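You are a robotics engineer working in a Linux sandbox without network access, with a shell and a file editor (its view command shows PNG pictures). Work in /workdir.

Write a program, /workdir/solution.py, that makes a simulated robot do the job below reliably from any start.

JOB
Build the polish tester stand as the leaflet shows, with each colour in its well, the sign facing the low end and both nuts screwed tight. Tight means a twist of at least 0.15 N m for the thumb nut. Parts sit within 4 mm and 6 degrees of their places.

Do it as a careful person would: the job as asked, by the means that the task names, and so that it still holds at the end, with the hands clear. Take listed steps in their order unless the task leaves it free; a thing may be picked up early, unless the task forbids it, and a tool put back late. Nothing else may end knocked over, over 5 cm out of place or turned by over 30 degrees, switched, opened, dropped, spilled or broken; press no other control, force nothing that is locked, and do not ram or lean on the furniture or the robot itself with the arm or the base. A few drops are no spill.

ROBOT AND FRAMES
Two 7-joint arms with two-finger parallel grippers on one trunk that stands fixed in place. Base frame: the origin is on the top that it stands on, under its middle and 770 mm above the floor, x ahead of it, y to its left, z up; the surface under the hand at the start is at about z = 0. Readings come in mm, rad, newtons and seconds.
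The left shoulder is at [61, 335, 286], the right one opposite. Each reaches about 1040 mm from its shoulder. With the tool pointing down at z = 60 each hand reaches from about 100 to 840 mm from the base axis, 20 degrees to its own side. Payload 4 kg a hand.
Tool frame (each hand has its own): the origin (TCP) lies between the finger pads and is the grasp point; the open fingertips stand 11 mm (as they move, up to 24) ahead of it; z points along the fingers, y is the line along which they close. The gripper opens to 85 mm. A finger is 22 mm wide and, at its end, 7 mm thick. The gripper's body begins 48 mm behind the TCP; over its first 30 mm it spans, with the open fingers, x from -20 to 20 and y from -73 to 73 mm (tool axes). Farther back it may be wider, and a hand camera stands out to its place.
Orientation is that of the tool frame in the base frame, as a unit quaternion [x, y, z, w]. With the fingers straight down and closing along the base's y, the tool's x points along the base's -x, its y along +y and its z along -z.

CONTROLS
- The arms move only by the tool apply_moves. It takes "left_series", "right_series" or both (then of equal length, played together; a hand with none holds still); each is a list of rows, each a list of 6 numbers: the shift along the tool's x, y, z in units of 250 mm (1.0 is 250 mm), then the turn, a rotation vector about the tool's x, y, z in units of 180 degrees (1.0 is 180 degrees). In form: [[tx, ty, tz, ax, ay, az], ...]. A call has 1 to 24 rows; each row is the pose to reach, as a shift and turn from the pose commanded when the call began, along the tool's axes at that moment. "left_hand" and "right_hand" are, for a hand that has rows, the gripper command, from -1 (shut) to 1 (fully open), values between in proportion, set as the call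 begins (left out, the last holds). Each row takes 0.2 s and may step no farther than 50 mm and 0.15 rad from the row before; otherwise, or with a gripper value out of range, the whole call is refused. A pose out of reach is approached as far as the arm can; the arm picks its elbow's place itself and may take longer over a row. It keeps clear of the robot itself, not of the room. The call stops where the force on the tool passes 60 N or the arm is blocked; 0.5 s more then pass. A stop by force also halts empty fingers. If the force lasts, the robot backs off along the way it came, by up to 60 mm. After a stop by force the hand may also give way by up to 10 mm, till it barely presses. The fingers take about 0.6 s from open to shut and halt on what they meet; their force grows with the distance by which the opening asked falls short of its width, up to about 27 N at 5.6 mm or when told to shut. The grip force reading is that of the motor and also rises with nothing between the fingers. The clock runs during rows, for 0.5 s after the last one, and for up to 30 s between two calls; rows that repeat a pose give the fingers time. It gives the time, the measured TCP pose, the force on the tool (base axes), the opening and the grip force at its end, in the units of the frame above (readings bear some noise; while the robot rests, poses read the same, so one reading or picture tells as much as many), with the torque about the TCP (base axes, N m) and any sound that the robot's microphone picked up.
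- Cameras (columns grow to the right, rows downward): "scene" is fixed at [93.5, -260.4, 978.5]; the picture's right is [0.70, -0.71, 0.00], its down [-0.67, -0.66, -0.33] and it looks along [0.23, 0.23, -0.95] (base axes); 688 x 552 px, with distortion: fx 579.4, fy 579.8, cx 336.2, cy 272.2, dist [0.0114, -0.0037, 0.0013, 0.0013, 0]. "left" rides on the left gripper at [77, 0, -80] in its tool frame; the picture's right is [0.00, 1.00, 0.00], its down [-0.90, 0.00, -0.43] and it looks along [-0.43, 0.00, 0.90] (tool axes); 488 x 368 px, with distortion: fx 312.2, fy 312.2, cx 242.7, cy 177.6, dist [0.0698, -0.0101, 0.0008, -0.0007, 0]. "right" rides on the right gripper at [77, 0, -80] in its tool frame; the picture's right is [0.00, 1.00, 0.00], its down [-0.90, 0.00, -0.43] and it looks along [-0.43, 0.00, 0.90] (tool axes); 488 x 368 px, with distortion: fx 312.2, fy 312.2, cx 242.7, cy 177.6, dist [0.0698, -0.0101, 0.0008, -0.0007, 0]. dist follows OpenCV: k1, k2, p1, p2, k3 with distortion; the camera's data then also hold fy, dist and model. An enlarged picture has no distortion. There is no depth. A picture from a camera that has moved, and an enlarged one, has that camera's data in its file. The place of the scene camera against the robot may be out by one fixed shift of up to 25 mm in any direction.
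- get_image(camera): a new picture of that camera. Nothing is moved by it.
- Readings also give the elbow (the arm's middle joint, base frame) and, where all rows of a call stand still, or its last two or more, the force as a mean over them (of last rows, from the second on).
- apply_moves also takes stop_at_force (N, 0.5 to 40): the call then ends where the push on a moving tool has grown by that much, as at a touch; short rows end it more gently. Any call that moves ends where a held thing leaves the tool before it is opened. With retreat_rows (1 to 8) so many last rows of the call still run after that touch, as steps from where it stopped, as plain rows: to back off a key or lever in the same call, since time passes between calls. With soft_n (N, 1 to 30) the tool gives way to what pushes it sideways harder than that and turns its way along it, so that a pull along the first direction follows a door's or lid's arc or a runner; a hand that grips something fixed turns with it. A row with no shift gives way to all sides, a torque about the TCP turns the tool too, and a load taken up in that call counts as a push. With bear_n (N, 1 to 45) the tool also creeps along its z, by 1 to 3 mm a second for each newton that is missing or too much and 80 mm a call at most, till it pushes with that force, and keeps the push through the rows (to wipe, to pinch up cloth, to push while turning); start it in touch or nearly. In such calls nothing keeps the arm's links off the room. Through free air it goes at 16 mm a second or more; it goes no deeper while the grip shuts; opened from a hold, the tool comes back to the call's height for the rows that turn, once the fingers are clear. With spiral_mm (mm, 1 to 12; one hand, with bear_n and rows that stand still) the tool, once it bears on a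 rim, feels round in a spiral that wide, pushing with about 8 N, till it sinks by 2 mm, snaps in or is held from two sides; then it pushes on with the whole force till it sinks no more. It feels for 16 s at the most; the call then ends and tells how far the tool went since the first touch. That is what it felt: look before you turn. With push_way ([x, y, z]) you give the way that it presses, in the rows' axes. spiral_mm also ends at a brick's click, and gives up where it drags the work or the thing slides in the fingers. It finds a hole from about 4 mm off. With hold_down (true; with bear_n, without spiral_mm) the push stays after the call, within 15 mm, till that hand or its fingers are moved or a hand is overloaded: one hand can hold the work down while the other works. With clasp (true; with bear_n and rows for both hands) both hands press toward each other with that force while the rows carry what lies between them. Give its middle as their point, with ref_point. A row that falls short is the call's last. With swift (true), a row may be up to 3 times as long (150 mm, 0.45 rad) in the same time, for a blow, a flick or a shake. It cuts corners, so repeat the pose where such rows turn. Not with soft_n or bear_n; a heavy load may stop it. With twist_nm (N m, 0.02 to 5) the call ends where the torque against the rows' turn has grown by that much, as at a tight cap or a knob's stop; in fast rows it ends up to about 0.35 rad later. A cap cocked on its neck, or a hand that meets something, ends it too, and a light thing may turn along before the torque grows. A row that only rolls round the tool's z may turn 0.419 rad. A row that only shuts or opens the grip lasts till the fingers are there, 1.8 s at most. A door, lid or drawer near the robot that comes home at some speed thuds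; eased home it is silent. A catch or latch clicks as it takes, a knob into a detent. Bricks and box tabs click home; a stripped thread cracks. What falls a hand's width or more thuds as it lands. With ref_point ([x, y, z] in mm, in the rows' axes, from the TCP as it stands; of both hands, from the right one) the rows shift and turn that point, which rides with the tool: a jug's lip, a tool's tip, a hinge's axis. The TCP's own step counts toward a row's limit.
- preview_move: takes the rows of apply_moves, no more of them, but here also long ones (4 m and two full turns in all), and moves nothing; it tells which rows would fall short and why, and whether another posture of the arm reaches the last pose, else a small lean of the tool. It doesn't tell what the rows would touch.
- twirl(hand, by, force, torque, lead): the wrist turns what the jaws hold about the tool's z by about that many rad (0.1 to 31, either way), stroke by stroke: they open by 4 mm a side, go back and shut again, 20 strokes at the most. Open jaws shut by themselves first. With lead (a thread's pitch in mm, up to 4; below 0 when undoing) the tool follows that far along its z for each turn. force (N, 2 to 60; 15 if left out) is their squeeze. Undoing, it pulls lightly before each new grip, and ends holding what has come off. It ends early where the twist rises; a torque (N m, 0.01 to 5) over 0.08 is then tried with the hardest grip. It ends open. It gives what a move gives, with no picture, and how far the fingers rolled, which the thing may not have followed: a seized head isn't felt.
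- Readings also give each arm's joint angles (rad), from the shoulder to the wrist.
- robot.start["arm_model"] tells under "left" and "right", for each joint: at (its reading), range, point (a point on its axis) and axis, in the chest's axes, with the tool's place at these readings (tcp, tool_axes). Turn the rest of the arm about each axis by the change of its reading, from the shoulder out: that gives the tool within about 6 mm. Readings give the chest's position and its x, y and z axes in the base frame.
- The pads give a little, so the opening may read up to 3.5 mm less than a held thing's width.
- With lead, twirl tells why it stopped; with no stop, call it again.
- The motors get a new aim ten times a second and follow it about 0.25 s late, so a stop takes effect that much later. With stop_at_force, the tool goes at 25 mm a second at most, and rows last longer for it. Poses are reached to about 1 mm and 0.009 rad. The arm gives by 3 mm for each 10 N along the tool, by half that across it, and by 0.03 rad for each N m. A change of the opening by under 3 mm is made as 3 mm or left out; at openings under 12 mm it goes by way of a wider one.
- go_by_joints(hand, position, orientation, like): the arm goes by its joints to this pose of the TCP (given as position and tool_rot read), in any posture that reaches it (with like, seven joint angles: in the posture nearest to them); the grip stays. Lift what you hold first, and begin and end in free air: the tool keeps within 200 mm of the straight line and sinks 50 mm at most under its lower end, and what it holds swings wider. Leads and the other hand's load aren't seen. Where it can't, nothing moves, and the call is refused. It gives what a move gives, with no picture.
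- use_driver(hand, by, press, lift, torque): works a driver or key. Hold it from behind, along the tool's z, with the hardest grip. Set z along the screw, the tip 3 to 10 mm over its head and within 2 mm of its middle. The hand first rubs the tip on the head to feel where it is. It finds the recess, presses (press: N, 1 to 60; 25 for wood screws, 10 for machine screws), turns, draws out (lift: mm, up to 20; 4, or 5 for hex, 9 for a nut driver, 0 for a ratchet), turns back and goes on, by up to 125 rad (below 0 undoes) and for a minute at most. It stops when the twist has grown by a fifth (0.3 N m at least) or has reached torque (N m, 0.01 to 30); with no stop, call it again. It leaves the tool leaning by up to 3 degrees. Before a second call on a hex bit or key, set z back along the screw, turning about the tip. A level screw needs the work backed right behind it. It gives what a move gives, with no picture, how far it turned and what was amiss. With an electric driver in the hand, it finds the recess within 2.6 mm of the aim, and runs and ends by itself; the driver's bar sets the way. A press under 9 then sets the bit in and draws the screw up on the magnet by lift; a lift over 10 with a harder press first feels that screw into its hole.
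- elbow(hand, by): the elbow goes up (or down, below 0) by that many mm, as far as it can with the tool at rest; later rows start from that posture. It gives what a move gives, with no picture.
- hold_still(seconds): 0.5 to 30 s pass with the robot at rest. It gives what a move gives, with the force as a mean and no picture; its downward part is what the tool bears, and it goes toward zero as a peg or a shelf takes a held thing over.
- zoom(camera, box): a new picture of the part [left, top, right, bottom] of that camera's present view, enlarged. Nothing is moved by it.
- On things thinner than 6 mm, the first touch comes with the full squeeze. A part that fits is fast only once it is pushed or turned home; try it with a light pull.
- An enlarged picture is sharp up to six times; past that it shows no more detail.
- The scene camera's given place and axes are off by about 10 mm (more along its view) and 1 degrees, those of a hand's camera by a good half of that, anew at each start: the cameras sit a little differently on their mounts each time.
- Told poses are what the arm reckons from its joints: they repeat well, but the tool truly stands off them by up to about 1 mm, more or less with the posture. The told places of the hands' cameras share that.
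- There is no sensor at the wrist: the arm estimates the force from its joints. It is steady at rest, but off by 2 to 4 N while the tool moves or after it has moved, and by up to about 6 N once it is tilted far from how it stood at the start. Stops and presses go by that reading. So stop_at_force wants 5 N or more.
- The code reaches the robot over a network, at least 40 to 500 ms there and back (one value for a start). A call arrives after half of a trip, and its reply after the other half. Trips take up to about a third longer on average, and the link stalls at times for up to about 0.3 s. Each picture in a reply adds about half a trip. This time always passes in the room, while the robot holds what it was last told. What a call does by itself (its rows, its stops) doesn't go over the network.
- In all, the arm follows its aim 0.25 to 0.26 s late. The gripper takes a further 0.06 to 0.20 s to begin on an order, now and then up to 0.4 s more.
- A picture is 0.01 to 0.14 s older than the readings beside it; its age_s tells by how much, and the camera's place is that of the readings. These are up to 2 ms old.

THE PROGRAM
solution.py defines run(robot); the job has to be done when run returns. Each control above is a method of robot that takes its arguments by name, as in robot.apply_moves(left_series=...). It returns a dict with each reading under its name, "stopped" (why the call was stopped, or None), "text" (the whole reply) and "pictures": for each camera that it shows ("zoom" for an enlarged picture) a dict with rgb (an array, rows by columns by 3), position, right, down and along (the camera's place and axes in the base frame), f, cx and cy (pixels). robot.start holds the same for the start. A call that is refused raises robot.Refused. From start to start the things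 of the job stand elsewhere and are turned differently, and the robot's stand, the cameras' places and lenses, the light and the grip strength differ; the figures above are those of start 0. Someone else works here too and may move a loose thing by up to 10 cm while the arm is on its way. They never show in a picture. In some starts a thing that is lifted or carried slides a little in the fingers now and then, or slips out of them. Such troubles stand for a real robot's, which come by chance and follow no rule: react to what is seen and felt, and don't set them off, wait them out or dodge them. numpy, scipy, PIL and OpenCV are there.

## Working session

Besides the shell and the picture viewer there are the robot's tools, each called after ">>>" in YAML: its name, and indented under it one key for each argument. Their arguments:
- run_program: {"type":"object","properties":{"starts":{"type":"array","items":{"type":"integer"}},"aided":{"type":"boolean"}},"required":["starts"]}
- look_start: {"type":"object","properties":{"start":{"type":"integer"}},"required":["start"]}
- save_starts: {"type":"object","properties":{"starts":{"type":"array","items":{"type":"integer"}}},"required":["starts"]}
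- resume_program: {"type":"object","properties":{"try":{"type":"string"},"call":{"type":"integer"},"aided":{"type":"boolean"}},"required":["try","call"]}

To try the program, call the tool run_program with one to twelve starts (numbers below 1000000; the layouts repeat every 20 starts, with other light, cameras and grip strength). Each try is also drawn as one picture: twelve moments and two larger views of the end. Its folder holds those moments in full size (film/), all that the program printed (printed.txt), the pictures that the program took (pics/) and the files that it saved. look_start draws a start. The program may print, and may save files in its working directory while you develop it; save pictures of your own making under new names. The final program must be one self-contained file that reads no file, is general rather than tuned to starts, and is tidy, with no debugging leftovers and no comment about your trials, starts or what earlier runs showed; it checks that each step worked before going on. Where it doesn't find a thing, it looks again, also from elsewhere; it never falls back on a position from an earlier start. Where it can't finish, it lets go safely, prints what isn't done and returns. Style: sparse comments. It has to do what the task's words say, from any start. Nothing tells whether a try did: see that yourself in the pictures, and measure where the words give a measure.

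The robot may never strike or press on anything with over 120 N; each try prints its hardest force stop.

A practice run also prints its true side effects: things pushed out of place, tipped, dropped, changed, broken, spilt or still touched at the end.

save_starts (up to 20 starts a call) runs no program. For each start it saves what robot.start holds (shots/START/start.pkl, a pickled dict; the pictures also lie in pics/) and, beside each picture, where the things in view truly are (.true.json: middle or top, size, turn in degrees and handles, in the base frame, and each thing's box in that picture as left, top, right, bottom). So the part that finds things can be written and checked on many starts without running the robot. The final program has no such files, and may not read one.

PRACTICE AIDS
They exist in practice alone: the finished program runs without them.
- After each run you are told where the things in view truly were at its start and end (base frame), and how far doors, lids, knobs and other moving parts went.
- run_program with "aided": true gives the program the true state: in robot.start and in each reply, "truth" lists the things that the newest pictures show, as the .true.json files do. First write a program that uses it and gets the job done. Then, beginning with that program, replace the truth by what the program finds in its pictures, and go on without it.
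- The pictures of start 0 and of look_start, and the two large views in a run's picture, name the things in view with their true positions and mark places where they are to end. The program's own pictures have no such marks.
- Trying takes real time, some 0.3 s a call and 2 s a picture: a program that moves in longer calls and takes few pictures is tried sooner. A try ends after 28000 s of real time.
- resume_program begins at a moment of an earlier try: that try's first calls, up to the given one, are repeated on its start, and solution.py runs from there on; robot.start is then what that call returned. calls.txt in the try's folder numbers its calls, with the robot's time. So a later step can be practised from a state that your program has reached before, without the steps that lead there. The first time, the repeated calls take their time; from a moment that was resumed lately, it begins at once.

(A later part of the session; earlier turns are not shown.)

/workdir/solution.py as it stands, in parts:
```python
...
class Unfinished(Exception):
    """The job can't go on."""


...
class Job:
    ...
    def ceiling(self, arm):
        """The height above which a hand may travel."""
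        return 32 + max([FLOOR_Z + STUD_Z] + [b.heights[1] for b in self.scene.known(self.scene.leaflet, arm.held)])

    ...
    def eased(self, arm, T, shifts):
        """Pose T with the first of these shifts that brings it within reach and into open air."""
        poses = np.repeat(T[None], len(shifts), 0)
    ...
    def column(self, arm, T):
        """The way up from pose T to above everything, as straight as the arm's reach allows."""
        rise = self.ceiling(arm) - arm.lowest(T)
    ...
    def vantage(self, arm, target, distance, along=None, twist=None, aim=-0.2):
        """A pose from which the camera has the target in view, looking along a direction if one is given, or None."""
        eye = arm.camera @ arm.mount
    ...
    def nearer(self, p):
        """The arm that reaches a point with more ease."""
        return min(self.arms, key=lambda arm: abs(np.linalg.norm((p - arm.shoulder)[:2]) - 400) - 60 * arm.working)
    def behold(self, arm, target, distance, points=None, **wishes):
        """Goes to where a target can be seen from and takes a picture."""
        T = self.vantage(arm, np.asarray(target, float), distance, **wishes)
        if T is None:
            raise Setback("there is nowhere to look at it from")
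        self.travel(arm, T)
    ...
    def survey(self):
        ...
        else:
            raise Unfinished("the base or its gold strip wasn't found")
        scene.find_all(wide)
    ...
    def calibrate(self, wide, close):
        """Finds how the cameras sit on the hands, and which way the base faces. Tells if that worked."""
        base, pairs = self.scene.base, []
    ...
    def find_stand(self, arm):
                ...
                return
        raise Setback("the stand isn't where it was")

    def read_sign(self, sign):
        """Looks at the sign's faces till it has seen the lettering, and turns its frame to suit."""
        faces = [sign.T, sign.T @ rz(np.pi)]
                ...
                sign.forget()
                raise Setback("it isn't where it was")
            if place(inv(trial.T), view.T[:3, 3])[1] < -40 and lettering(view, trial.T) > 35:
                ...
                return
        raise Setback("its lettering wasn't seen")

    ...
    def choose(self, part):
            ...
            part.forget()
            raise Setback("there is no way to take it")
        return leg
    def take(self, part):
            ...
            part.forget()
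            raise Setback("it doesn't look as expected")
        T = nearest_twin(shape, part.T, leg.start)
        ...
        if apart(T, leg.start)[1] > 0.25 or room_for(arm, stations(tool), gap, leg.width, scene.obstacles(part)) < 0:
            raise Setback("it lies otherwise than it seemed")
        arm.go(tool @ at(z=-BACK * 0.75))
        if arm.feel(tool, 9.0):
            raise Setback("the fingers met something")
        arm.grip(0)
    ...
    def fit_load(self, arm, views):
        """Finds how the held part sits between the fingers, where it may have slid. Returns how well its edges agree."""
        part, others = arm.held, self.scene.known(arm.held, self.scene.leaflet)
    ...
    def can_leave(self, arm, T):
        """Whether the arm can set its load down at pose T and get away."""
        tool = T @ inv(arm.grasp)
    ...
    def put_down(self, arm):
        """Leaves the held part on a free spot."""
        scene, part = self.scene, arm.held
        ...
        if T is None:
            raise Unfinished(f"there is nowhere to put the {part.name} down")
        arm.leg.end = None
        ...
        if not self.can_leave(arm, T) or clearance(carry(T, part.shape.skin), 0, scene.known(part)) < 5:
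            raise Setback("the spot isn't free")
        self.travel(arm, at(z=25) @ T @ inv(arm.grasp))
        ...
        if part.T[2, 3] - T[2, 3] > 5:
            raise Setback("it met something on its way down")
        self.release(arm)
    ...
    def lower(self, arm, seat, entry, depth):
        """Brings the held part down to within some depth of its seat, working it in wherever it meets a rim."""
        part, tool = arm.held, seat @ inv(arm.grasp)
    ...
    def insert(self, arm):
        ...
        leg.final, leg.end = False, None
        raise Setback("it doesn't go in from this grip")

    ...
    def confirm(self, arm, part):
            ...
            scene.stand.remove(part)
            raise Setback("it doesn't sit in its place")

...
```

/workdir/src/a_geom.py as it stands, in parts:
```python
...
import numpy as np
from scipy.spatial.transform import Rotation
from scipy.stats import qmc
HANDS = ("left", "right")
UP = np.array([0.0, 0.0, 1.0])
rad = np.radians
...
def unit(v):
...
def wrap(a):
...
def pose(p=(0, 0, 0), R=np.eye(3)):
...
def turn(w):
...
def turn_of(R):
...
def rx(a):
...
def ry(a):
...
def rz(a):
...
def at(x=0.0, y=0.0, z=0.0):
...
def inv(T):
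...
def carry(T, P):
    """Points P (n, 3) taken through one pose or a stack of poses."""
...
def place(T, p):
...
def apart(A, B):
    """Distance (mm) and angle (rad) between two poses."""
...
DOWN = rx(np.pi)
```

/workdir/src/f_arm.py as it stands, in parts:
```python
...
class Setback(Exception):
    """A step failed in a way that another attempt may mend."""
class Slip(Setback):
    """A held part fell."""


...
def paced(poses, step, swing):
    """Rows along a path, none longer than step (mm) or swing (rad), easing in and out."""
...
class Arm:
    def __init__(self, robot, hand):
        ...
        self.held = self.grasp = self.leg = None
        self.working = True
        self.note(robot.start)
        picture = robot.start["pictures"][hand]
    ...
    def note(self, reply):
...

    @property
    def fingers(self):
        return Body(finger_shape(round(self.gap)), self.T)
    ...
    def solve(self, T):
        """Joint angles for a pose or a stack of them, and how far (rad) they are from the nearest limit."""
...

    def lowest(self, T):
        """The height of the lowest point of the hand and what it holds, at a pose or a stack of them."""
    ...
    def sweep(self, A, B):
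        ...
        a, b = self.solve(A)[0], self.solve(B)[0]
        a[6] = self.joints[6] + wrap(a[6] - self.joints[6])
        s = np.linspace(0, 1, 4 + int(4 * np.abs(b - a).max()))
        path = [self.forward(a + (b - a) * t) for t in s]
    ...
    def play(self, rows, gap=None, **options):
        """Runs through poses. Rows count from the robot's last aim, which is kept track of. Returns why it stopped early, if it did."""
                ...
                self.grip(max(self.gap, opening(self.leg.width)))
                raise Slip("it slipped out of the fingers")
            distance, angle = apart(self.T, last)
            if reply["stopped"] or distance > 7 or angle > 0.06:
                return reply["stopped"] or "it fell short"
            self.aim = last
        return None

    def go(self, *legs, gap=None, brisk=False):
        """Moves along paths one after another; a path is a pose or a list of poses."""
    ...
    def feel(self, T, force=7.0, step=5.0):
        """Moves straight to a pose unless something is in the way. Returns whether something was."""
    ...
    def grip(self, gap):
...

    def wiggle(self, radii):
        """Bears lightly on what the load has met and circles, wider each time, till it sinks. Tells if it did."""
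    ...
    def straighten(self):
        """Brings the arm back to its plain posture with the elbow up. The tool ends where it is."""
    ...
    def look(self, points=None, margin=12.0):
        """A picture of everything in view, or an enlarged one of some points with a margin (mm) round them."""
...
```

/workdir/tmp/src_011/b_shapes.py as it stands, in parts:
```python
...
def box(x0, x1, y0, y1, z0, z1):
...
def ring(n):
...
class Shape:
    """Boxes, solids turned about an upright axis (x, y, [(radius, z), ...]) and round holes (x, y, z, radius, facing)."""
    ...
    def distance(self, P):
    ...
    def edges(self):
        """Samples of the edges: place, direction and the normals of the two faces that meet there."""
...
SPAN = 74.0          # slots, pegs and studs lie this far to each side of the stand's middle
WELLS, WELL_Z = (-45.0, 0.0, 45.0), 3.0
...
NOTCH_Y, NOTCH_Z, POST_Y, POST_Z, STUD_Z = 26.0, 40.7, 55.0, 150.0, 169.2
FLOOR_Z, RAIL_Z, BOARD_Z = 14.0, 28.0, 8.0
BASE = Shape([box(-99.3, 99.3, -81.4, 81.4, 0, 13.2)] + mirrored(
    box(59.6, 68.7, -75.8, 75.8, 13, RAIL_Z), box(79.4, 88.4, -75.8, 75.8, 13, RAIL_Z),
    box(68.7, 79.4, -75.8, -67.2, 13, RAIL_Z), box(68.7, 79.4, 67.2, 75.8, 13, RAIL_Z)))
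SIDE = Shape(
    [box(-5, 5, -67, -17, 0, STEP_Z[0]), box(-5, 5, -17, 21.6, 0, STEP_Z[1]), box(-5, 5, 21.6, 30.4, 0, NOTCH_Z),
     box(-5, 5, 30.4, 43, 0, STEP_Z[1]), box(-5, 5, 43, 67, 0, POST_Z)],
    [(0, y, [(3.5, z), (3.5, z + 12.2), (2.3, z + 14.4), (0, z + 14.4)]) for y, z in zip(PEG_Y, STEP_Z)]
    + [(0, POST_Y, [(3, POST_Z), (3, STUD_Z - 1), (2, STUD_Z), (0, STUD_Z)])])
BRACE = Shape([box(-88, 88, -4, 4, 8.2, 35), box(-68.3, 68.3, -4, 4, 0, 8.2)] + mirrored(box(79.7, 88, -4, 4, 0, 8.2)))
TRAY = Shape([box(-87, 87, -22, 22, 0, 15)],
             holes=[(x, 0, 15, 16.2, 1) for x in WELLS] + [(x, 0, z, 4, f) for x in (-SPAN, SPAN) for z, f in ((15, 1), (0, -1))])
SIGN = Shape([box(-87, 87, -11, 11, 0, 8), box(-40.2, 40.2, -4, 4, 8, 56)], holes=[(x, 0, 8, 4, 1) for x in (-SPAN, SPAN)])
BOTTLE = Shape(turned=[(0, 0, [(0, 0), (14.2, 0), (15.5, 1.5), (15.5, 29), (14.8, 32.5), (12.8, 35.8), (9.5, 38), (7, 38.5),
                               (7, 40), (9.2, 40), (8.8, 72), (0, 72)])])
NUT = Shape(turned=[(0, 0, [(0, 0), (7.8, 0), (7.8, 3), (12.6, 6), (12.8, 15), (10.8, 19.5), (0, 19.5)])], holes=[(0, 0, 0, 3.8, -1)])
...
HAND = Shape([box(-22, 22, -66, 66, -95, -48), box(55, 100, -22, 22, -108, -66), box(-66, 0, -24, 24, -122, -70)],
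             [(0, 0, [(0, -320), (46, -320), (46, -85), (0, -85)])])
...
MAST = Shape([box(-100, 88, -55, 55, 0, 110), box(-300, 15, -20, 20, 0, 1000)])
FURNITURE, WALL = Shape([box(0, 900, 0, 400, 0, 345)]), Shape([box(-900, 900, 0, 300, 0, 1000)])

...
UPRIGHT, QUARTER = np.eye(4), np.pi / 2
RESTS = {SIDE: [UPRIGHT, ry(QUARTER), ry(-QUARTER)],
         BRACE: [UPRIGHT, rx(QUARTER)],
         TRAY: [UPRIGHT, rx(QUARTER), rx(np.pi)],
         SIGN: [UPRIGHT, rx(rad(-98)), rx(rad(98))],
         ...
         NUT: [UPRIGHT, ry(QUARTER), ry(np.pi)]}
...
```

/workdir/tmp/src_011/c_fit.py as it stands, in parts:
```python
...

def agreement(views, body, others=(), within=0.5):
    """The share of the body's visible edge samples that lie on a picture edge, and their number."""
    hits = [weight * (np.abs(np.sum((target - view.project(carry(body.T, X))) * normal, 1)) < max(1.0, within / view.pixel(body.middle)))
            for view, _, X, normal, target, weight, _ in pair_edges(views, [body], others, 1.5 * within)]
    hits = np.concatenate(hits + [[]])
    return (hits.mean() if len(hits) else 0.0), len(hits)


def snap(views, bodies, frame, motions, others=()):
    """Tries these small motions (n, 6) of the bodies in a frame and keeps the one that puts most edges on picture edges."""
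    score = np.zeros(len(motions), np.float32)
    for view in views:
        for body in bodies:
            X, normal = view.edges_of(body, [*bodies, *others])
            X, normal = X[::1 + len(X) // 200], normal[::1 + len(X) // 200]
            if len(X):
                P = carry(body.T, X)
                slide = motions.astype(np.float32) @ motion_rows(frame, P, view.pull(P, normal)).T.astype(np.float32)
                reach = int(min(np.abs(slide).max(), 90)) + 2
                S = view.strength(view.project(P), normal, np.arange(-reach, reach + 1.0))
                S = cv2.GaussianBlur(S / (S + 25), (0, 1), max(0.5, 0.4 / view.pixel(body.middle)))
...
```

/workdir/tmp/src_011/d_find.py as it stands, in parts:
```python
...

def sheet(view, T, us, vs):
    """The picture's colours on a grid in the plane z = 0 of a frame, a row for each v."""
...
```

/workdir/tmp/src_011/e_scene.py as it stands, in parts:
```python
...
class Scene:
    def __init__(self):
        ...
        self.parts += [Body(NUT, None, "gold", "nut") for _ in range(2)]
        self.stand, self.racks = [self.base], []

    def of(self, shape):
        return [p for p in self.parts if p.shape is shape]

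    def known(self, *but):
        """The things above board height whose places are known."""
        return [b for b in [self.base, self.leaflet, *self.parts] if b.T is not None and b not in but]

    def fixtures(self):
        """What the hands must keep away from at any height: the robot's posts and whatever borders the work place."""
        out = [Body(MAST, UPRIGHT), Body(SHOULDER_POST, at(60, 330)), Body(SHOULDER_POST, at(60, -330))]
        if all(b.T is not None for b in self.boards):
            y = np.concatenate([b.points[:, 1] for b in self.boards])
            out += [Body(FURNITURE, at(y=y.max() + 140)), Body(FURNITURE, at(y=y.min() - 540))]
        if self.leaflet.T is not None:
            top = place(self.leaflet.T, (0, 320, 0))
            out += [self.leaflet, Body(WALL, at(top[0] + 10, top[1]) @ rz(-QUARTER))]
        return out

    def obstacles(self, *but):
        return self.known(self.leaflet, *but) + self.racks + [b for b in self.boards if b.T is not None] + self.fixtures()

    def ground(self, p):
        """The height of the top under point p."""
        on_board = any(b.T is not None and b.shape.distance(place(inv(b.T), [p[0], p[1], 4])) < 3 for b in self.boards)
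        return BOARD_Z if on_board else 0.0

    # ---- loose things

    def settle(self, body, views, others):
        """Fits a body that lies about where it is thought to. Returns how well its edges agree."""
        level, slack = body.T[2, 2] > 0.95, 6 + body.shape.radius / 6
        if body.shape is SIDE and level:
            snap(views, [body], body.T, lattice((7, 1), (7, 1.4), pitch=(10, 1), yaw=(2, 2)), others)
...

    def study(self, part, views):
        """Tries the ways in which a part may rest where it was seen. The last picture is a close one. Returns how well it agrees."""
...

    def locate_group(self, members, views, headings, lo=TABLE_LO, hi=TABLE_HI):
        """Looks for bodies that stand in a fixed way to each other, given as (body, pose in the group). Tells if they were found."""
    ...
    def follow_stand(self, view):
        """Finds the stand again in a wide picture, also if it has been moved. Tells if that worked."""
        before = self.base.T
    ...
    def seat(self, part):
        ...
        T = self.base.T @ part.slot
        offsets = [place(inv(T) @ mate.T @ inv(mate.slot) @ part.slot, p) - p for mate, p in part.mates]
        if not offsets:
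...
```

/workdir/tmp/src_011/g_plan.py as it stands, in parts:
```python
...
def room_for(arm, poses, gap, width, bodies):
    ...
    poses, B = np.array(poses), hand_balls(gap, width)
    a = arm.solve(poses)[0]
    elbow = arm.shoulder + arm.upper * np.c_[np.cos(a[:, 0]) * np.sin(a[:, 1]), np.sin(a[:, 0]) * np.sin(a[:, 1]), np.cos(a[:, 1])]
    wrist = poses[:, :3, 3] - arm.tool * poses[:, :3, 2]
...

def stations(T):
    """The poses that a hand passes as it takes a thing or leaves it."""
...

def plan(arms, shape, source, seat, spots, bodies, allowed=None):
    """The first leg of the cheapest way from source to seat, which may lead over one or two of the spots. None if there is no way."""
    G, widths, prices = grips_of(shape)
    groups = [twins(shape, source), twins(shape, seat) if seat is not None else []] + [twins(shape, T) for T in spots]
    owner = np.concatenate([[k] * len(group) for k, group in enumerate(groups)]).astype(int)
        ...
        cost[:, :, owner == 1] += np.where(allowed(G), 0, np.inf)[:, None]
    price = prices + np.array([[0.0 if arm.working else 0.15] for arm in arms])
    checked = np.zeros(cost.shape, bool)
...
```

>>> run_program:
  starts: [45,41,43,44]

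```text
start 45: the program ran to its end; ended at 23 s after 8 calls; force stops 0; side effects: none; picture: runs/013_start45/film.png
truly, at the start (base frame, mm): tester stand base middle [328.0, 93.0, 14.0], turned -63.0 degrees; stepped side middle [405.0, -230.0, 93.0], turned -90.0 degrees; well tray middle [227.0, 337.0, 16.0], turned -90.0 degrees; stepped side middle [405.0, -285.0, 93.0], turned -90.0 degrees; well tray middle [300.0, 352.0, 16.0], turned -90.0 degrees; notched brace middle [371.0, 337.0, 26.0], turned -90.0 degrees; header sign middle [464.0, 334.0, 36.0], turned -102.0 degrees; red polish tester middle [487.0, -152.0, 44.0], turned -154.0 degrees; orange polish tester middle [526.0, -91.0, 33.0], turned 90.0 degrees; yellow polish tester middle [350.0, -100.0, 44.0], turned -90.0 degrees; green polish tester middle [174.0, -134.0, 16.0], turned 94.0 degrees; blue polish tester middle [409.0, -147.0, 44.0], turned 175.0 degrees; purple polish tester middle [286.0, -119.0, 44.0], turned 112.0 degrees; thumb nut middle [345.0, -181.0, 18.0], turned 55.0 degrees; thumb nut middle [293.0, -304.0, 18.0], turned 162.0 degrees; polish board middle [365.0, -190.0, 10.0], turned -90.0 degrees
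truly, at the end (base frame, mm): tester stand base middle [328.0, 93.0, 14.0], turned -63.0 degrees; stepped side middle [405.0, -230.0, 93.0], turned -90.0 degrees; well tray middle [227.0, 337.0, 16.0], turned -90.0 degrees; stepped side middle [405.0, -285.0, 93.0], turned -90.0 degrees; well tray middle [300.0, 352.0, 16.0], turned -90.0 degrees; notched brace middle [371.0, 337.0, 26.0], turned -90.0 degrees; header sign middle [464.0, 334.0, 36.0], turned -102.0 degrees; red polish tester middle [487.0, -152.0, 44.0], turned -154.0 degrees; orange polish tester middle [526.0, -91.0, 33.0], turned 90.0 degrees; yellow polish tester middle [350.0, -100.0, 44.0], turned -90.0 degrees; green polish tester middle [174.0, -134.0, 16.0], turned 94.0 degrees; blue polish tester middle [409.0, -147.0, 44.0], turned 175.0 degrees; purple polish tester middle [286.0, -119.0, 44.0], turned 112.0 degrees; thumb nut middle [345.0, -181.0, 18.0], turned 55.0 degrees; thumb nut middle [293.0, -304.0, 18.0], turned 162.0 degrees; white drawer unit top drawer middle [330.0, -664.0, 211.0], slid to -0.0 (shut 0.0, open 250.0)
truly, parts that move: white drawer unit top drawer slides from 0 (shut) to 250 (open) mm: -0 at the start, -0 to -0 on the way, -0 at the end

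start 41: the program ran to its end; ended at 19 s after 8 calls; force stops 0; side effects: none; picture: runs/013_start41/film.png
truly, at the start (base frame, mm): tester stand base middle [380.0, -93.0, 14.0], turned 93.0 degrees; stepped side middle [405.0, -380.0, 93.0], turned -90.0 degrees; stepped side middle [405.0, -435.0, 93.0], turned -90.0 degrees; well tray middle [299.0, 155.0, 16.0], turned -86.0 degrees; notched brace middle [368.0, 160.0, 26.0], turned -86.0 degrees; header sign middle [457.0, 212.0, 36.0], turned -96.0 degrees; red polish tester middle [399.0, -322.0, 44.0], turned -85.0 degrees; orange polish tester middle [461.0, -339.0, 44.0], turned 174.0 degrees; yellow polish tester middle [362.0, -237.0, 44.0], turned -4.0 degrees; green polish tester middle [494.0, -266.0, 44.0], turned -26.0 degrees; blue polish tester middle [275.0, -250.0, 44.0], turned -90.0 degrees; purple polish tester middle [273.0, -300.0, 44.0], turned -14.0 degrees; thumb nut middle [294.0, -373.0, 18.0], turned -113.0 degrees; thumb nut middle [247.0, -435.0, 18.0], turned 28.0 degrees; polish board middle [365.0, -340.0, 10.0], turned -90.0 degrees; stand parts board middle [335.0, 157.0, 10.0], turned -86.0 degrees
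truly, at the end (base frame, mm): tester stand base middle [380.0, -93.0, 14.0], turned 93.0 degrees; stepped side middle [405.0, -380.0, 93.0], turned -90.0 degrees; well tray middle [225.0, 150.0, 16.0], turned -86.0 degrees; stepped side middle [405.0, -435.0, 93.0], turned -90.0 degrees; well tray middle [299.0, 155.0, 16.0], turned -86.0 degrees; notched brace middle [368.0, 160.0, 26.0], turned -86.0 degrees; header sign middle [457.0, 212.0, 36.0], turned -96.0 degrees; red polish tester middle [399.0, -322.0, 44.0], turned -85.0 degrees; orange polish tester middle [461.0, -339.0, 44.0], turned 174.0 degrees; yellow polish tester middle [362.0, -237.0, 44.0], turned -4.0 degrees; green polish tester middle [494.0, -266.0, 44.0], turned -26.0 degrees; blue polish tester middle [275.0, -250.0, 44.0], turned -90.0 degrees; purple polish tester middle [273.0, -300.0, 44.0], turned -14.0 degrees; thumb nut middle [294.0, -373.0, 18.0], turned -113.0 degrees; thumb nut middle [247.0, -435.0, 18.0], turned 28.0 degrees; polish board middle [365.0, -340.0, 10.0], turned -90.0 degrees
truly, parts that move: white drawer unit top drawer slides from 0 (shut) to 250 (open) mm: -0 at the start, -0 to -0 on the way, -0 at the end

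start 43: the program ran to its end; ended at 17 s after 6 calls; force stops 0; side effects: none; picture: runs/013_start43/film.png
truly, at the start (base frame, mm): tester stand base middle [347.0, -136.0, 14.0], turned -2.0 degrees; stepped side middle [414.0, -426.0, 93.0], turned -88.0 degrees; well tray middle [257.0, 89.0, 16.0], turned -89.0 degrees; stepped side middle [415.0, -481.0, 93.0], turned -88.0 degrees; well tray middle [331.0, 90.0, 16.0], turned -89.0 degrees; notched brace middle [401.0, 91.0, 26.0], turned -89.0 degrees; header sign middle [472.0, 92.0, 36.0], turned -89.0 degrees; red polish tester middle [461.0, -300.0, 44.0], turned 29.0 degrees; orange polish tester middle [189.0, -358.0, 16.0], turned 92.0 degrees; yellow polish tester middle [355.0, -297.0, 44.0], turned -88.0 degrees; green polish tester middle [497.0, -364.0, 44.0], turned 93.0 degrees; blue polish tester middle [280.0, -300.0, 44.0], turned -88.0 degrees; purple polish tester middle [356.0, -357.0, 44.0], turned -88.0 degrees; thumb nut middle [262.0, -441.0, 18.0], turned 43.0 degrees; thumb nut middle [233.0, -512.0, 10.0], turned 63.0 degrees; stand parts board middle [367.0, 91.0, 10.0], turned -89.0 degrees
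truly, at the end (base frame, mm): tester stand base middle [347.0, -136.0, 14.0], turned -2.0 degrees; stepped side middle [414.0, -426.0, 93.0], turned -88.0 degrees; well tray middle [257.0, 89.0, 16.0], turned -89.0 degrees; stepped side middle [415.0, -481.0, 93.0], turned -88.0 degrees; well tray middle [331.0, 90.0, 16.0], turned -89.0 degrees; notched brace middle [401.0, 91.0, 26.0], turned -89.0 degrees; header sign middle [472.0, 92.0, 36.0], turned -89.0 degrees; red polish tester middle [461.0, -300.0, 44.0], turned 29.0 degrees; orange polish tester middle [189.0, -358.0, 16.0], turned 92.0 degrees; yellow polish tester middle [355.0, -297.0, 44.0], turned -88.0 degrees; green polish tester middle [497.0, -364.0, 44.0], turned 93.0 degrees; blue polish tester middle [280.0, -300.0, 44.0], turned -88.0 degrees; purple polish tester middle [356.0, -357.0, 44.0], turned -88.0 degrees; thumb nut middle [262.0, -441.0, 18.0], turned 43.0 degrees; thumb nut middle [233.0, -512.0, 10.0], turned 63.0 degrees; polish board middle [372.0, -387.0, 10.0], turned -88.0 degrees

start 44: the program ran to its end; ended at 14 s after 6 calls; force stops 0; side effects: none; picture: runs/013_start44/film.png
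truly, at the start (base frame, mm): tester stand base middle [334.0, -132.0, 14.0], turned -162.0 degrees; stepped side middle [417.0, -429.0, 93.0], turned -86.0 degrees; well tray middle [234.0, 95.0, 16.0], turned 94.0 degrees; stepped side middle [421.0, -484.0, 93.0], turned -86.0 degrees; well tray middle [323.0, 125.0, 16.0], turned -85.0 degrees; notched brace middle [393.0, 131.0, 26.0], turned -85.0 degrees; header sign middle [461.0, 93.0, 36.0], turned 74.0 degrees; red polish tester middle [415.0, -288.0, 44.0], turned 81.0 degrees; orange polish tester middle [183.0, -356.0, 15.0], turned 95.0 degrees; yellow polish tester middle [357.0, -331.0, 44.0], turned 174.0 degrees; green polish tester middle [484.0, -359.0, 44.0], turned 13.0 degrees; blue polish tester middle [487.0, -303.0, 44.0], turned 2.0 degrees; purple polish tester middle [427.0, -376.0, 44.0], turned -55.0 degrees; thumb nut middle [302.0, -423.0, 18.0], turned -169.0 degrees; thumb nut middle [259.0, -487.0, 18.0], turned 120.0 degrees; white drawer unit top drawer middle [330.0, -864.0, 211.0], slid to -0.0 (shut 0.0, open 250.0)
truly, at the end (base frame, mm): tester stand base middle [334.0, -132.0, 14.0], turned -162.0 degrees; stepped side middle [417.0, -429.0, 93.0], turned -86.0 degrees; well tray middle [234.0, 95.0, 16.0], turned 94.0 degrees; stepped side middle [421.0, -484.0, 93.0], turned -86.0 degrees; well tray middle [323.0, 125.0, 16.0], turned -85.0 degrees; notched brace middle [393.0, 131.0, 26.0], turned -85.0 degrees; header sign middle [461.0, 93.0, 36.0], turned 74.0 degrees; red polish tester middle [415.0, -288.0, 44.0], turned 81.0 degrees; orange polish tester middle [183.0, -356.0, 15.0], turned 95.0 degrees; yellow polish tester middle [357.0, -331.0,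 44.0], turned 174.0 degrees; green polish tester middle [484.0, -359.0, 44.0], turned 13.0 degrees; blue polish tester middle [487.0, -303.0, 44.0], turned 2.0 degrees; purple polish tester middle [427.0, -376.0, 44.0], turned -55.0 degrees; thumb nut middle [302.0, -423.0, 18.0], turned -169.0 degrees; thumb nut middle [259.0, -487.0, 18.0], turned 120.0 degrees; polish board middle [374.0, -392.0, 10.0], turned -86.0 degrees
truly, parts that move: white drawer unit top drawer slides from 0 (shut) to 250 (open) mm: -0 at the start, -0 to -0 on the way, -0 at the end
```

```bash
cd /workdir; python3 - <<'E'
import cv2,numpy as np
a=np.vstack([cv2.imread('runs/013_start%d/ends.png'%s) for s in(45,41,44)]);cv2.imwrite('tmp/b.png',a)
E
```

```text
(no output)
```

View /workdir/tmp/b.png

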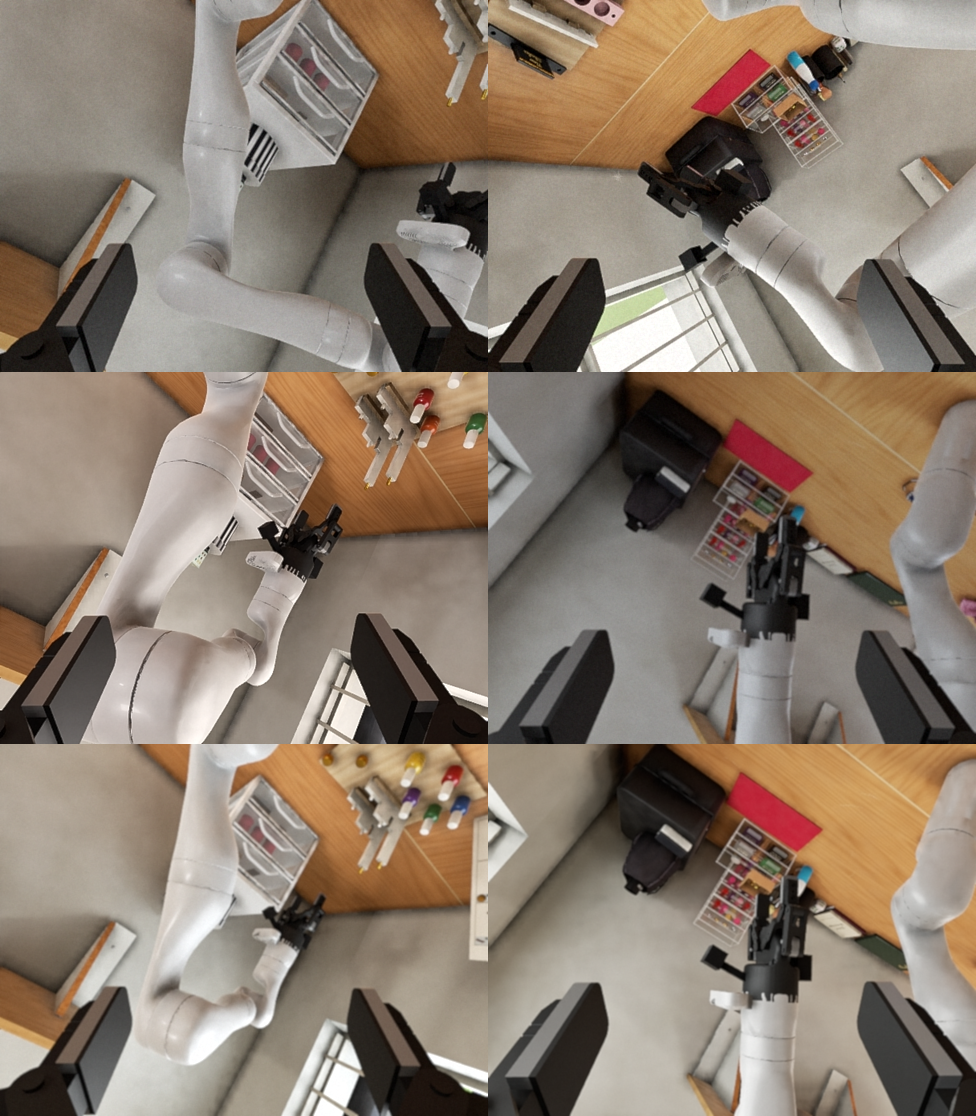

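```bash
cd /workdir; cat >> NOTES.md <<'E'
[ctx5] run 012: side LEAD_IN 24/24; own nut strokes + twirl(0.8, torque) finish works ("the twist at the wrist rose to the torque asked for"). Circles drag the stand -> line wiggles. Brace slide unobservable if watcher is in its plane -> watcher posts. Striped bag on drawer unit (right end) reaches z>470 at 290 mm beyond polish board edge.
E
grep -h heard runs/012_start4*/log.txt | cut -c1-120 | head -5
cat > src/h_job.py <<'E'


# ---------------------------------------------------------------- getting about

GLANCES = np.array([rz(roll) @ DOWN @ ry(pitch) @ rx(lean) for roll in rad(np.arange(0, 360, 15))
                    for pitch in rad(np.arange(-3, 4) * 12.7) for lean in rad(np.arange(-3, 4) * 12.7)])
SIDESTEPS = np.concatenate([np.zeros((1, 3))] + [r * ring(12) for r in range(8, 100, 8)])
DETOURS = np.array(sorted((p + z * UP for p in 2 * SIDESTEPS for z in range(0, 181, 30)), key=np.linalg.norm))
POSTS = np.array([distance * unit(d + 0.62 * UP) for d in ring(24)[1:11] for distance in (430, 530, 640)])


class Unfinished(Exception):
    """The job can't go on."""


class Mover:
    def __init__(self, robot):
        self.robot, self.scene = robot, Scene()
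        self.arms = [Arm(robot, hand) for hand in HANDS]

    def other(self, arm):
        return self.arms[arm is self.arms[0]]

    def nearer(self, p):
        """The arm that reaches a point with more ease."""
        return min(self.arms, key=lambda arm: abs(np.linalg.norm((p - arm.shoulder)[:2]) - 400) + 60 * arm.watching)

    def ceiling(self, arm):
        """The height above which a hand may travel."""
        return 32 + max([FLOOR_Z + STUD_Z] + [b.heights[1] for b in self.scene.known(self.scene.leaflet, arm.held)])

    def is_open_air(self, arm, T):
        fixtures = self.scene.fixtures()
        load = clearance(carry(T @ arm.grasp, arm.held.shape.skin), 12, fixtures) if arm.held else 60
        return min(room_for(arm, [T], 85.0, 0.0, fixtures), load) > 10

    def eased(self, arm, T, shifts):
        """Pose T with the first of these shifts that brings it within reach and into open air."""
        poses = np.repeat(T[None], len(shifts), 0)
        poses[:, :3, 3] += shifts
        slack = arm.solve(poses)[1]
        return next((P for P in poses[slack > min(0.02, slack.max() - 0.01)] if self.is_open_air(arm, P)), T)

    def column(self, arm, T):
        """The way up from pose T to above everything, as straight as the arm's reach allows."""
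        rise = self.ceiling(arm) - arm.lowest(T)
        path, steps = [T], int(np.ceil(max(rise - 1, 0) / 45))
        for _ in range(steps):
            path.append(self.eased(arm, at(z=rise / steps) @ path[-1], SIDESTEPS))
        return path

    def aloft(self, arm, T):
        return self.column(arm, T)[-1]

    def route(self, arm, start, goal):
        """The paths up, across above everything, and down."""
        up, down = self.column(arm, start), self.column(arm, goal)[::-1]
        across = [self.eased(arm, at(z=max(0, self.ceiling(arm) - arm.lowest(T))) @ T, DETOURS) for T in arm.sweep(up[-1], down[0])[1:-1]]
        return up, across + down[:1], down

    def follow(self, arm, route, gap):
        up, across, down = route
        if arm.is_cramped:
            if len(up) > 1:
                arm.go(up)
            arm.straighten()
            up = up[-1:]
        arm.watching = False
        arm.go(up, across, down, gap=gap, brisk=len(up) == len(down) == 1)

    def travel(self, arm, goal, gap=None):
        """Takes a hand to a pose. The other arm gets out of the way first."""
        route, other = self.route(arm, arm.T, goal), self.other(arm)
        path = sum(route, [])
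        if spacing(arm, path, other, [other.T]) < 25:
            self.park(other, path)
        self.follow(arm, route, gap)

    def vantage(self, arm, target, distance, along=None, twist=None, aim=-0.2, tries=400):
        """A pose from which the camera has the target in view, looking along a direction if one is given, or None."""
        eye = arm.camera @ arm.mount
        poses, rays = GLANCES.copy(), GLANCES[:, :3, :3] @ eye[:3, :3] @ unit([0, aim, 1])
        poses[:, :3, 3] = target - distance * rays - poses[:, :3, :3] @ eye[:3, 3]
        farther = np.maximum(0, self.ceiling(arm) - arm.lowest(poses)) / np.maximum(-rays[:, 2], 0.1)
        poses[:, :3, 3] -= farther[:, None] * rays
        joints, slack = arm.solve(poses)
        cost = farther / 400 + 0.3 * np.abs(joints[:, 6] - (arm.joints[6] if twist is None else twist)) + 0.03 / (np.abs(slack) + 0.01)
        cost += 1.5 * np.arccos(np.clip(-poses[:, 2, 2], -1, 1)) if along is None else 4 * np.linalg.norm(rays - unit(along), axis=1)
        return next((poses[k] for k in np.argsort(cost)[:tries] if slack[k] > 0.04 and self.is_open_air(arm, poses[k])), None)

    def behold(self, arm, target, distance, points=None, **wishes):
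        """Goes to where a target can be seen from and takes a picture."""
        T = self.vantage(arm, np.asarray(target, float), distance, **wishes)
        if T is None:
            raise Setback("there is nowhere to look at it from")
        self.travel(arm, T)
        return arm.look(points, 30.0)

    def merit_as_watcher(self, arm, T, path, axis):
        """How well an idle arm at pose T keeps clear of the other one's path and looks at the stand along a level axis."""
        ray = self.scene.centre - place(T @ arm.camera, (0, 0, 0))
        facing = 0.75 if axis is None else min(0.75, abs(unit(ray[:2]) @ axis[:2]))
        return min(spacing(arm, [T], self.other(arm), path), 50) / 30 + facing

    def park(self, arm, path=(), axis=None):
        """Takes an idle arm to a post at its own side, with its camera on the stand."""
        other, posts = self.other(arm), []
        path = [other.T, *path]
        for offset in POSTS * (1, arm.side, 1):
            T = self.vantage(arm, self.scene.centre, np.linalg.norm(offset), -offset, twist=0, aim=0.35, tries=20)
            if T is not None:
                effort = np.linalg.norm(offset) + 0.3 * abs(offset[0]) + 0.2 * apart(arm.T, T)[0]
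                posts.append((self.merit_as_watcher(arm, T, path, axis) - effort / 2000, T))
        routes = []
        for merit, T in sorted(posts, key=lambda post: -post[0])[:5]:
            route = self.route(arm, arm.T, T)
            routes.append((merit + min(spacing(arm, route[1], other, [other.T]), 20) / 20, route))
        if not routes:
            raise Setback(f"there is nowhere for the {arm.hand} arm to wait")
        self.follow(arm, max(routes, key=lambda way: way[0])[1], None if arm.held else 85)
        arm.watching, arm.axis = True, axis

    def post_watcher(self, arm, path, axis):
        """Has the other arm watch the stand, along a level axis if one is given, while this one follows a path."""
        other = self.other(arm)
        if other.watching:
            tried = axis is None or (other.axis is not None and abs(other.axis @ axis) > 0.95)
            if self.merit_as_watcher(other, other.T, path, None if tried else axis) > 2.2:
                return
        self.park(other, path, axis)

    def withdraw(self):
        """Backs the hands off from whatever they are close to."""
        for arm in self.arms:
            if arm.lowest(arm.T) < self.ceiling(arm) - 20:
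                with suppress(Setback):
                    arm.go(at(z=25) @ arm.T if arm.held else arm.T @ at(z=-25))


# ---------------------------------------------------------------- looking for things

class Looker(Mover):
    def survey(self):
        scene = self.scene
        wide = [self.behold(arm, (310, 265 * arm.side - 35, 0), 540, along=-UP, twist=0, aim=0) for arm in self.arms[::-1]]
        for _ in range(3):
            scene.base.T = search(wide, [Body(BASE, UPRIGHT, "brown")], headings_for(BASE, UPRIGHT), (100, -300), (520, 300), count=1)[0][1]
            x, y, _ = scene.base.middle
            close = []
            for arm in self.arms:
                wide.append(self.behold(arm, (330, y + 260 * arm.side - 30, 0), 540, along=-UP, twist=arm.side * QUARTER, aim=0))
                for twist in arm.side * np.array([QUARTER, 0, -QUARTER]):
                    close.append(self.behold(arm, (x, y, FLOOR_Z), 335, scene.base.points, along=-UP, twist=twist, aim=-0.05))
            wide.append(self.behold(arm, (x + 170, y - 40, 0), 520, along=(0.25, 0.1, -1), twist=0, aim=0))
            if self.calibrate(wide, close):
                break
        else:
            raise Unfinished("the base or its gold strip wasn't found")
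        scene.find_all(wide)
        for y in (-330, 330, 0):
            if any(b.T is None for b in [scene.leaflet, *scene.boards, *scene.parts]):
                arm = self.nearer(np.array([400, y, 0]))
                wide.append(self.behold(arm, (340, y, 0), 560, along=-UP, twist=-arm.side * QUARTER, aim=0))
                scene.find_all(wide)

    def calibrate(self, wide, close):
        """Finds how the cameras sit on the hands, and which way the base faces. Tells if that worked."""
        base, pairs = self.scene.base, []
        for view in close:
            seen = sight_base(view, base.T)
            pairs += [(view, base, *pair[2:]) for pair in pair_edges([view], [seen], [], 0.5)] if seen else []
        if any(sum(pair[0].arm is arm for pair in pairs) < 2 for arm in self.arms):
            return False
        groups = [[v for v in wide + close if v.arm is arm] for arm in self.arms]
        mounts = [Freedom(views, [v.told for v in views], (4, 4, 10), 0.4) for views in groups]
        freedoms = [*mounts, Freedom([base], base.T, (20, 20, 0.3), (0.05, 0.05, 5)), *(Freedom([v], v.told, 0.4, 0.08) for v in wide + close)]
        for trust in (100, 10, 1):
            adjust(pairs, freedoms, trust=trust)
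        fit(wide + close, [base], freedoms, reaches=(3, 2, 1, 0.6))
        for arm, mount in zip(self.arms, mounts):
            arm.mount = pose(mount.moved[:3], turn(mount.moved[3:])) @ arm.mount
        for view in wide + close:
            view.T = view.told @ view.arm.mount
        front, back = (np.mean([gold_strip(v, base.T @ rz(a)) for v in close]) for a in (0, np.pi))
        base.T = base.T @ rz(np.pi * (back > front))
        return agreement(close, base, within=1.0)[0] > 0.45 and abs(front - back) > 0.04

    def circle(self, target, distance):
        """Pictures of a place from above and from three sides."""
        arm = self.nearer(target)
        rays = [-UP] + [0.7 * d - UP for d in ring(3) * (-1, arm.side, 1)]
        return [self.behold(arm, target, distance, along=ray, aim=-0.1) for ray in rays]

    def seek(self, part):
        """Looks for a part round where it was last, lying in any way, then all over the table."""
        scene, (x, y, _) = self.scene, self.scene.base.middle
        if part.last is not None:
            target = np.r_[np.clip(part.last[:2], (130, -540), (560, 540)), 30]
            scene.rediscover(part, self.circle(target, 400), target)
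        for target in (x, y, 0), (310, y - 290, 0), (310, y + 270, 0), (200, 0, 0), (500, y - 250, 0), (500, y + 250, 0):
            if part.T is None:
                arm = self.nearer(np.array(target))
                scene.locate(part, [self.behold(arm, target, 500, along=(0, s / 5, -1), twist=s * QUARTER, aim=-0.1) for s in (arm.side, -arm.side)])
                if part.T is not None:
                    target = part.middle
                    scene.rediscover(part, self.circle(target, 360), target)
        if part.T is None:
            raise Setback("it wasn't found")

    def find_stand(self, arm):
        for twist in (None, -arm.side * QUARTER, arm.side * QUARTER):
            if self.scene.follow_stand(self.behold(arm, self.scene.base.middle, 480, twist=twist)):
                return
        raise Setback("the stand isn't where it was")

    def read_sign(self, sign):
        """Looks at the sign's faces till it has seen the lettering, and turns its frame to suit."""
        faces = [sign.T, sign.T @ rz(np.pi)]
        for k in 2 * sorted((0, 1), key=lambda k: faces[k][0, 1] + 3 * faces[k][2, 1]):
            arm = self.nearer(sign.middle)
            view = self.behold(arm, sign.middle, 330, sign.points, along=0.6 * faces[k][:3, 1] - UP, aim=-0.05)
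            trial = Body(SIGN, faces[k])
            if self.scene.settle(trial, [view], self.scene.known(sign, self.scene.leaflet)) < 0.3:
                sign.forget()
                raise Setback("it isn't where it was")
            if place(inv(trial.T), view.T[:3, 3])[1] < -40 and lettering(view, trial.T) > 35:
                sign.T = trial.T
                return
        raise Setback("its lettering wasn't seen")

    def both_views(self, arm, points):
        """Close pictures of some points at the stand from the working hand and the watching one. The stand is fitted to them."""
        own = arm.look(points, 25.0)
        shown = self.scene.fit_stand([own], 4.0)
        far = self.other(arm).look(points, 35.0)
        far.blinds += [arm.fingers, Body(HAND, arm.T)]
        self.scene.line_up(far)
        if shown is not None and shown < 0.3:
            raise Setback("the stand doesn't look as expected")
        return [own, far]

    def inspect(self):
        """Looks the stand over from all sides. Parts that don't sit as they should no longer count as fitted."""
        scene = self.scene
        views = self.circle(scene.base.middle + 60 * UP, 440)
        if not scene.follow_stand(views[0]):
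            self.find_stand(views[0].arm)
        for view in views:
            scene.line_up(view)
        for part in scene.stand[1:]:
            if not scene.verify(part, views):
                print(f"{part.name}: it doesn't sit in its place")


# ---------------------------------------------------------------- the job

# How far above its seat a part meets what takes it.
ENTRY = {SIDE: 14.0, BRACE: 36.0, TRAY: 14.0, BOTTLE: 12.0, SIGN: 19.0, NUT: 11.0}
# How a side enters its slot, one end first: shift across and along, height of that end over the rim, slant in degrees.
LEAD_IN = [(0, 2.5, 3, 2), (0, 2.5, -0.5, 2), (0, 2.5, -2.5, 2)] + [(x, 2.5, -2.5, 2) for x in (2, 4, 2, 0, -2, -4, -2, 0, 1.5, 0)]
LEAD_IN += [(0, 0, -2.5, 2), (0, -1.5, -2.5, 2), (0, -1.5, -4.5, 2), (0, -1.5, -7, 2), (0, -1, -7, 1), (0, 0, -7, 0)]
STROKE, TIGHT = rad(110), 0.3


def shortfall(part, seat):
    """How far the higher end of a part is above its seat."""
    return (part.points - carry(seat, part.shape.edges[:, 0]))[:, 2].max()


def watch_axis(part, tool):
    """The direction from which a long part's slide between the fingers shows."""
    return None if part.shape in ROUND else unit(tool[:3, 1] * (1, 1, 0))


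class Job(Looker):
    # ---- taking and leaving

    def choose(self, part, final):
        """The next pick and place for a part: on its way to its seat, or else just out of the way."""
        scene, shape = self.scene, part.shape
        allowed = (lambda G: G[:, 2, 2] < -0.999) if shape is NUT and final else None
        way = lambda goals, spots: plan(self.arms, shape, part.T, goals, spots, scene.obstacles(part), allowed)
        if final:
            leg = way([scene.seat(part)], []) or way([scene.seat(part)], scene.spots_for(part))
        else:
            leg = way(scene.spots_for(part), [])
        if leg is None:
            part.forget()
            raise Setback("there is no way to take it")
        leg.final &= final
        return leg

    def take(self, part, final=True):
        scene, shape = self.scene, part.shape
        if shape is SIGN and final:
            self.read_sign(part)
        leg = self.choose(part, final)
        arm, before = leg.arm, part.T
        far = self.behold(arm, part.middle, 330, twist=arm.solve(leg.start @ leg.G)[0][6])
        scene.update(far)
        if part.T is None or scene.settle(part, [far], scene.known(part, scene.leaflet)) < 0.2:
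            part.T = before
            part.forget()
            raise Setback("it isn't where it was")
        if np.linalg.norm(part.middle - place(before, shape.middle)) > 25:
            raise Setback("it has been moved")
        leg = self.choose(part, final)
        arm, gap = leg.arm, opening(leg.width)
        if leg.final:
            self.post_watcher(arm, sum(self.route(arm, leg.start @ leg.G, leg.end @ leg.G), []), watch_axis(part, leg.end @ leg.G))
        self.travel(arm, leg.start @ leg.G @ at(z=-BACK), gap)
        if scene.study(part, [far, arm.look(part.points)]) < 0.35:
            part.forget()
            raise Setback("it doesn't look as expected")
        T = nearest_twin(shape, part.T, leg.start)
        tool = T @ leg.G
        if apart(T, leg.start)[1] > 0.25 or room_for(arm, stations(tool), gap, leg.width, scene.obstacles(part)) < 0:
            raise Setback("it lies otherwise than it seemed")
        arm.go(tool @ at(z=-BACK * 0.75))
        if arm.feel(tool, 9.0):
            raise Setback("the fingers met something")
        arm.grip(0)
        if abs(arm.gap - leg.width) > 4:
            arm.grip(gap)
            part.forget()
            raise Setback("the fingers didn't shut on it")
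        arm.held, arm.grasp, arm.leg = part, inv(leg.G), leg
        arm.go(at(z=30) @ arm.T)

    def fit_load(self, arm, views):
        """Finds how the held part sits between the fingers, where it may have slid. Returns how well its edges agree."""
        share = self.scene.refit(arm.held, views, arm.T @ at(z=6))
        arm.grasp = inv(arm.T) @ arm.held.T
        return share

    def can_leave(self, arm, T):
        """Whether the arm can set its load down at pose T and get away."""
        tool = T @ inv(arm.grasp)
        poses, width = stations(tool), arm.leg.width
        return arm.solve(poses[:3])[1].min() > -0.03 and room_for(arm, poses, opening(width), width, self.scene.obstacles(arm.held)) > -0.5

    def release(self, arm):
        arm.held = None
        arm.grip(opening(arm.leg.width))
        arm.go(arm.T @ at(z=-BACK))

    def put_down(self, arm):
        """Leaves the held part on a free spot."""
        scene, part = self.scene, arm.held
        spots = [] if arm.leg.final or arm.leg.end is None else [arm.leg.end]
        spots += [twin for T in scene.spots_for(part) for twin in twins(part.shape, T)]
        T = next((T for T in spots if self.can_leave(arm, T)), None)
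        if T is None:
            raise Unfinished(f"there is nowhere to put the {part.name} down")
        arm.leg.final, arm.leg.end = False, None
        self.travel(arm, self.aloft(arm, T @ inv(arm.grasp)))
        scene.update(arm.look(), part)
        if not self.can_leave(arm, T) or clearance(carry(T, part.shape.skin), 0, scene.known(part)) < 5:
            raise Setback("the spot isn't free")
        self.travel(arm, at(z=25) @ T @ inv(arm.grasp))
        self.fit_load(arm, [arm.look(part.points)])
        arm.go(at(z=8) @ T @ inv(arm.grasp))
        arm.feel(at(z=-2) @ T @ inv(arm.grasp), 6.0, 1.5)
        if part.T[2, 3] - T[2, 3] > 5:
            raise Setback("it met something on its way down")
        self.release(arm)
        part.T = T
        if scene.settle(part, [arm.look(part.points, 25.0)], scene.known(part, scene.leaflet)) < 0.3:
            part.forget()

    # ---- fitting parts

    def aim(self, arm):
        part = arm.held
        views = self.both_views(arm, np.r_[part.points, carry(self.scene.seat(part), part.shape.edges[:, 0])])
        if self.fit_load(arm, views) < 0.3:
            raise Setback("it doesn't look as expected between the fingers")

    def lower(self, arm, seat, entry, depth):
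        """Brings the held part down to within some depth of its seat, working it in wherever it meets a rim."""
        part, tool, (across, along) = arm.held, seat @ inv(arm.grasp), self.scene.base.T[:3, :2].T
        if part.shape is SIDE:
            path = [seat @ at(x, y - 67, entry + z) @ rx(rad(a)) @ at(y=67) @ inv(arm.grasp) for x, y, z, a in LEAD_IN]
            arm.go(path[0])
            arm.play(path[1:], stop_at_force=12)
        else:
            arm.go(at(z=entry + 4) @ tool)
        for _ in range(5):
            arm.feel(at(z=-3) @ tool, 7.0, 2.0)
            short, sweeps = shortfall(part, seat), [3 * along, 3.5 * across]
            if part.shape is BRACE:
                sweeps = [2.5 * along, 4 * along] if short > 18 else [4 * across, 6 * across]
            if short < depth or part.shape is SIDE or not arm.wiggle(sweeps):
                break
            tool = at(*((arm.T @ arm.grasp)[:2, 3] - seat[:2, 3])) @ seat @ inv(arm.grasp)

    def insert(self, arm):
        scene, part, leg = self.scene, arm.held, arm.leg
        entry = ENTRY[part.shape] + 20 * (part.shape is TRAY and part.slot[1, 3] < 0)
        depth = 7.5 if part.shape is NUT else 3.0
        seat = lambda: nearest_twin(part.shape, scene.seat(part), leg.end)
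        above = lambda z: at(z=z) @ seat() @ inv(arm.grasp)
        self.travel(arm, self.aloft(arm, above(entry)))
        view = arm.look()
        if not scene.follow_stand(view):
            self.find_stand(arm)
        scene.update(view, part)
        self.post_watcher(arm, self.column(arm, above(0)), watch_axis(part, above(0)))
        self.travel(arm, above(entry + 26))
        self.aim(arm)
        sure = np.dot(apart(arm.T, above(entry + 26)), (1, 150)) < 5
        for attempt in range(5):
            if not self.can_leave(arm, seat()):
                break
            if attempt or not sure:
                arm.go(at(z=max(0, entry + 9 - part.T[2, 3] + seat()[2, 3])) @ arm.T, above(entry + 9))
                self.aim(arm)
            self.lower(arm, seat(), entry, depth)
            if shortfall(part, seat()) < depth + 3:
                self.aim(arm)
                if shortfall(part, seat()) < depth:
                    return
        arm.go(at(z=entry + 9) @ arm.T)
        leg.final, leg.end = False, None
        raise Setback("it doesn't go in from this grip")

    def screw(self, nut):
        """Turns a nut that sits on its stud, in strokes that keep clear of the sign, till it is tight. Returns the arm that did it."""
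        scene, width = self.scene, HOLDS[NUT][0][2]
        gap, hold = width + 9, at(z=8 + fingertip(width)) @ DOWN
        arc = lambda G: np.array([scene.seat(nut) @ G @ rz(a) for a in np.linspace(-STROKE / 2, STROKE / 2, 6)])
        ease = lambda arm, G: (min(arm.solve(arc(G))[1].min(), 0.25) - 0.1 * arm.watching
                               + min(room_for(arm, arc(G), gap, width, scene.obstacles(nut)), 2) / 10)
        arm, G = max(((arm, hold @ rz(a)) for arm in self.arms for a in (0, np.pi)), key=lambda way: ease(*way))
        self.post_watcher(arm, self.column(arm, arc(G)[0]), None)
        for bout in range(6):
            hover = arc(G)[0] @ at(z=-BACK)
            if apart(arm.T, hover)[0] < BACK + 10 and arm.T[2, 2] < -0.99:
                arm.go(arm.T @ at(z=-max(0, hover[2, 3] - arm.T[2, 3])), arm.sweep(arm.T, hover)[-1:], gap=gap)
            else:
                self.travel(arm, hover, gap)
            scene.refit(nut, self.both_views(arm, np.r_[nut.points, nut.points - 40 * UP]), nut.T)
            if not scene.is_home(nut):
                raise Setback("it isn't on its stud")
            poses = arc(G)
            arm.go(poses[0] @ at(z=-20))
            if arm.feel(poses[0], 9.0):
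                raise Setback("the fingers met something")
            for _ in range(7):
                arm.grip(0)
                if abs(arm.gap - width) > 4:
                    arm.grip(gap)
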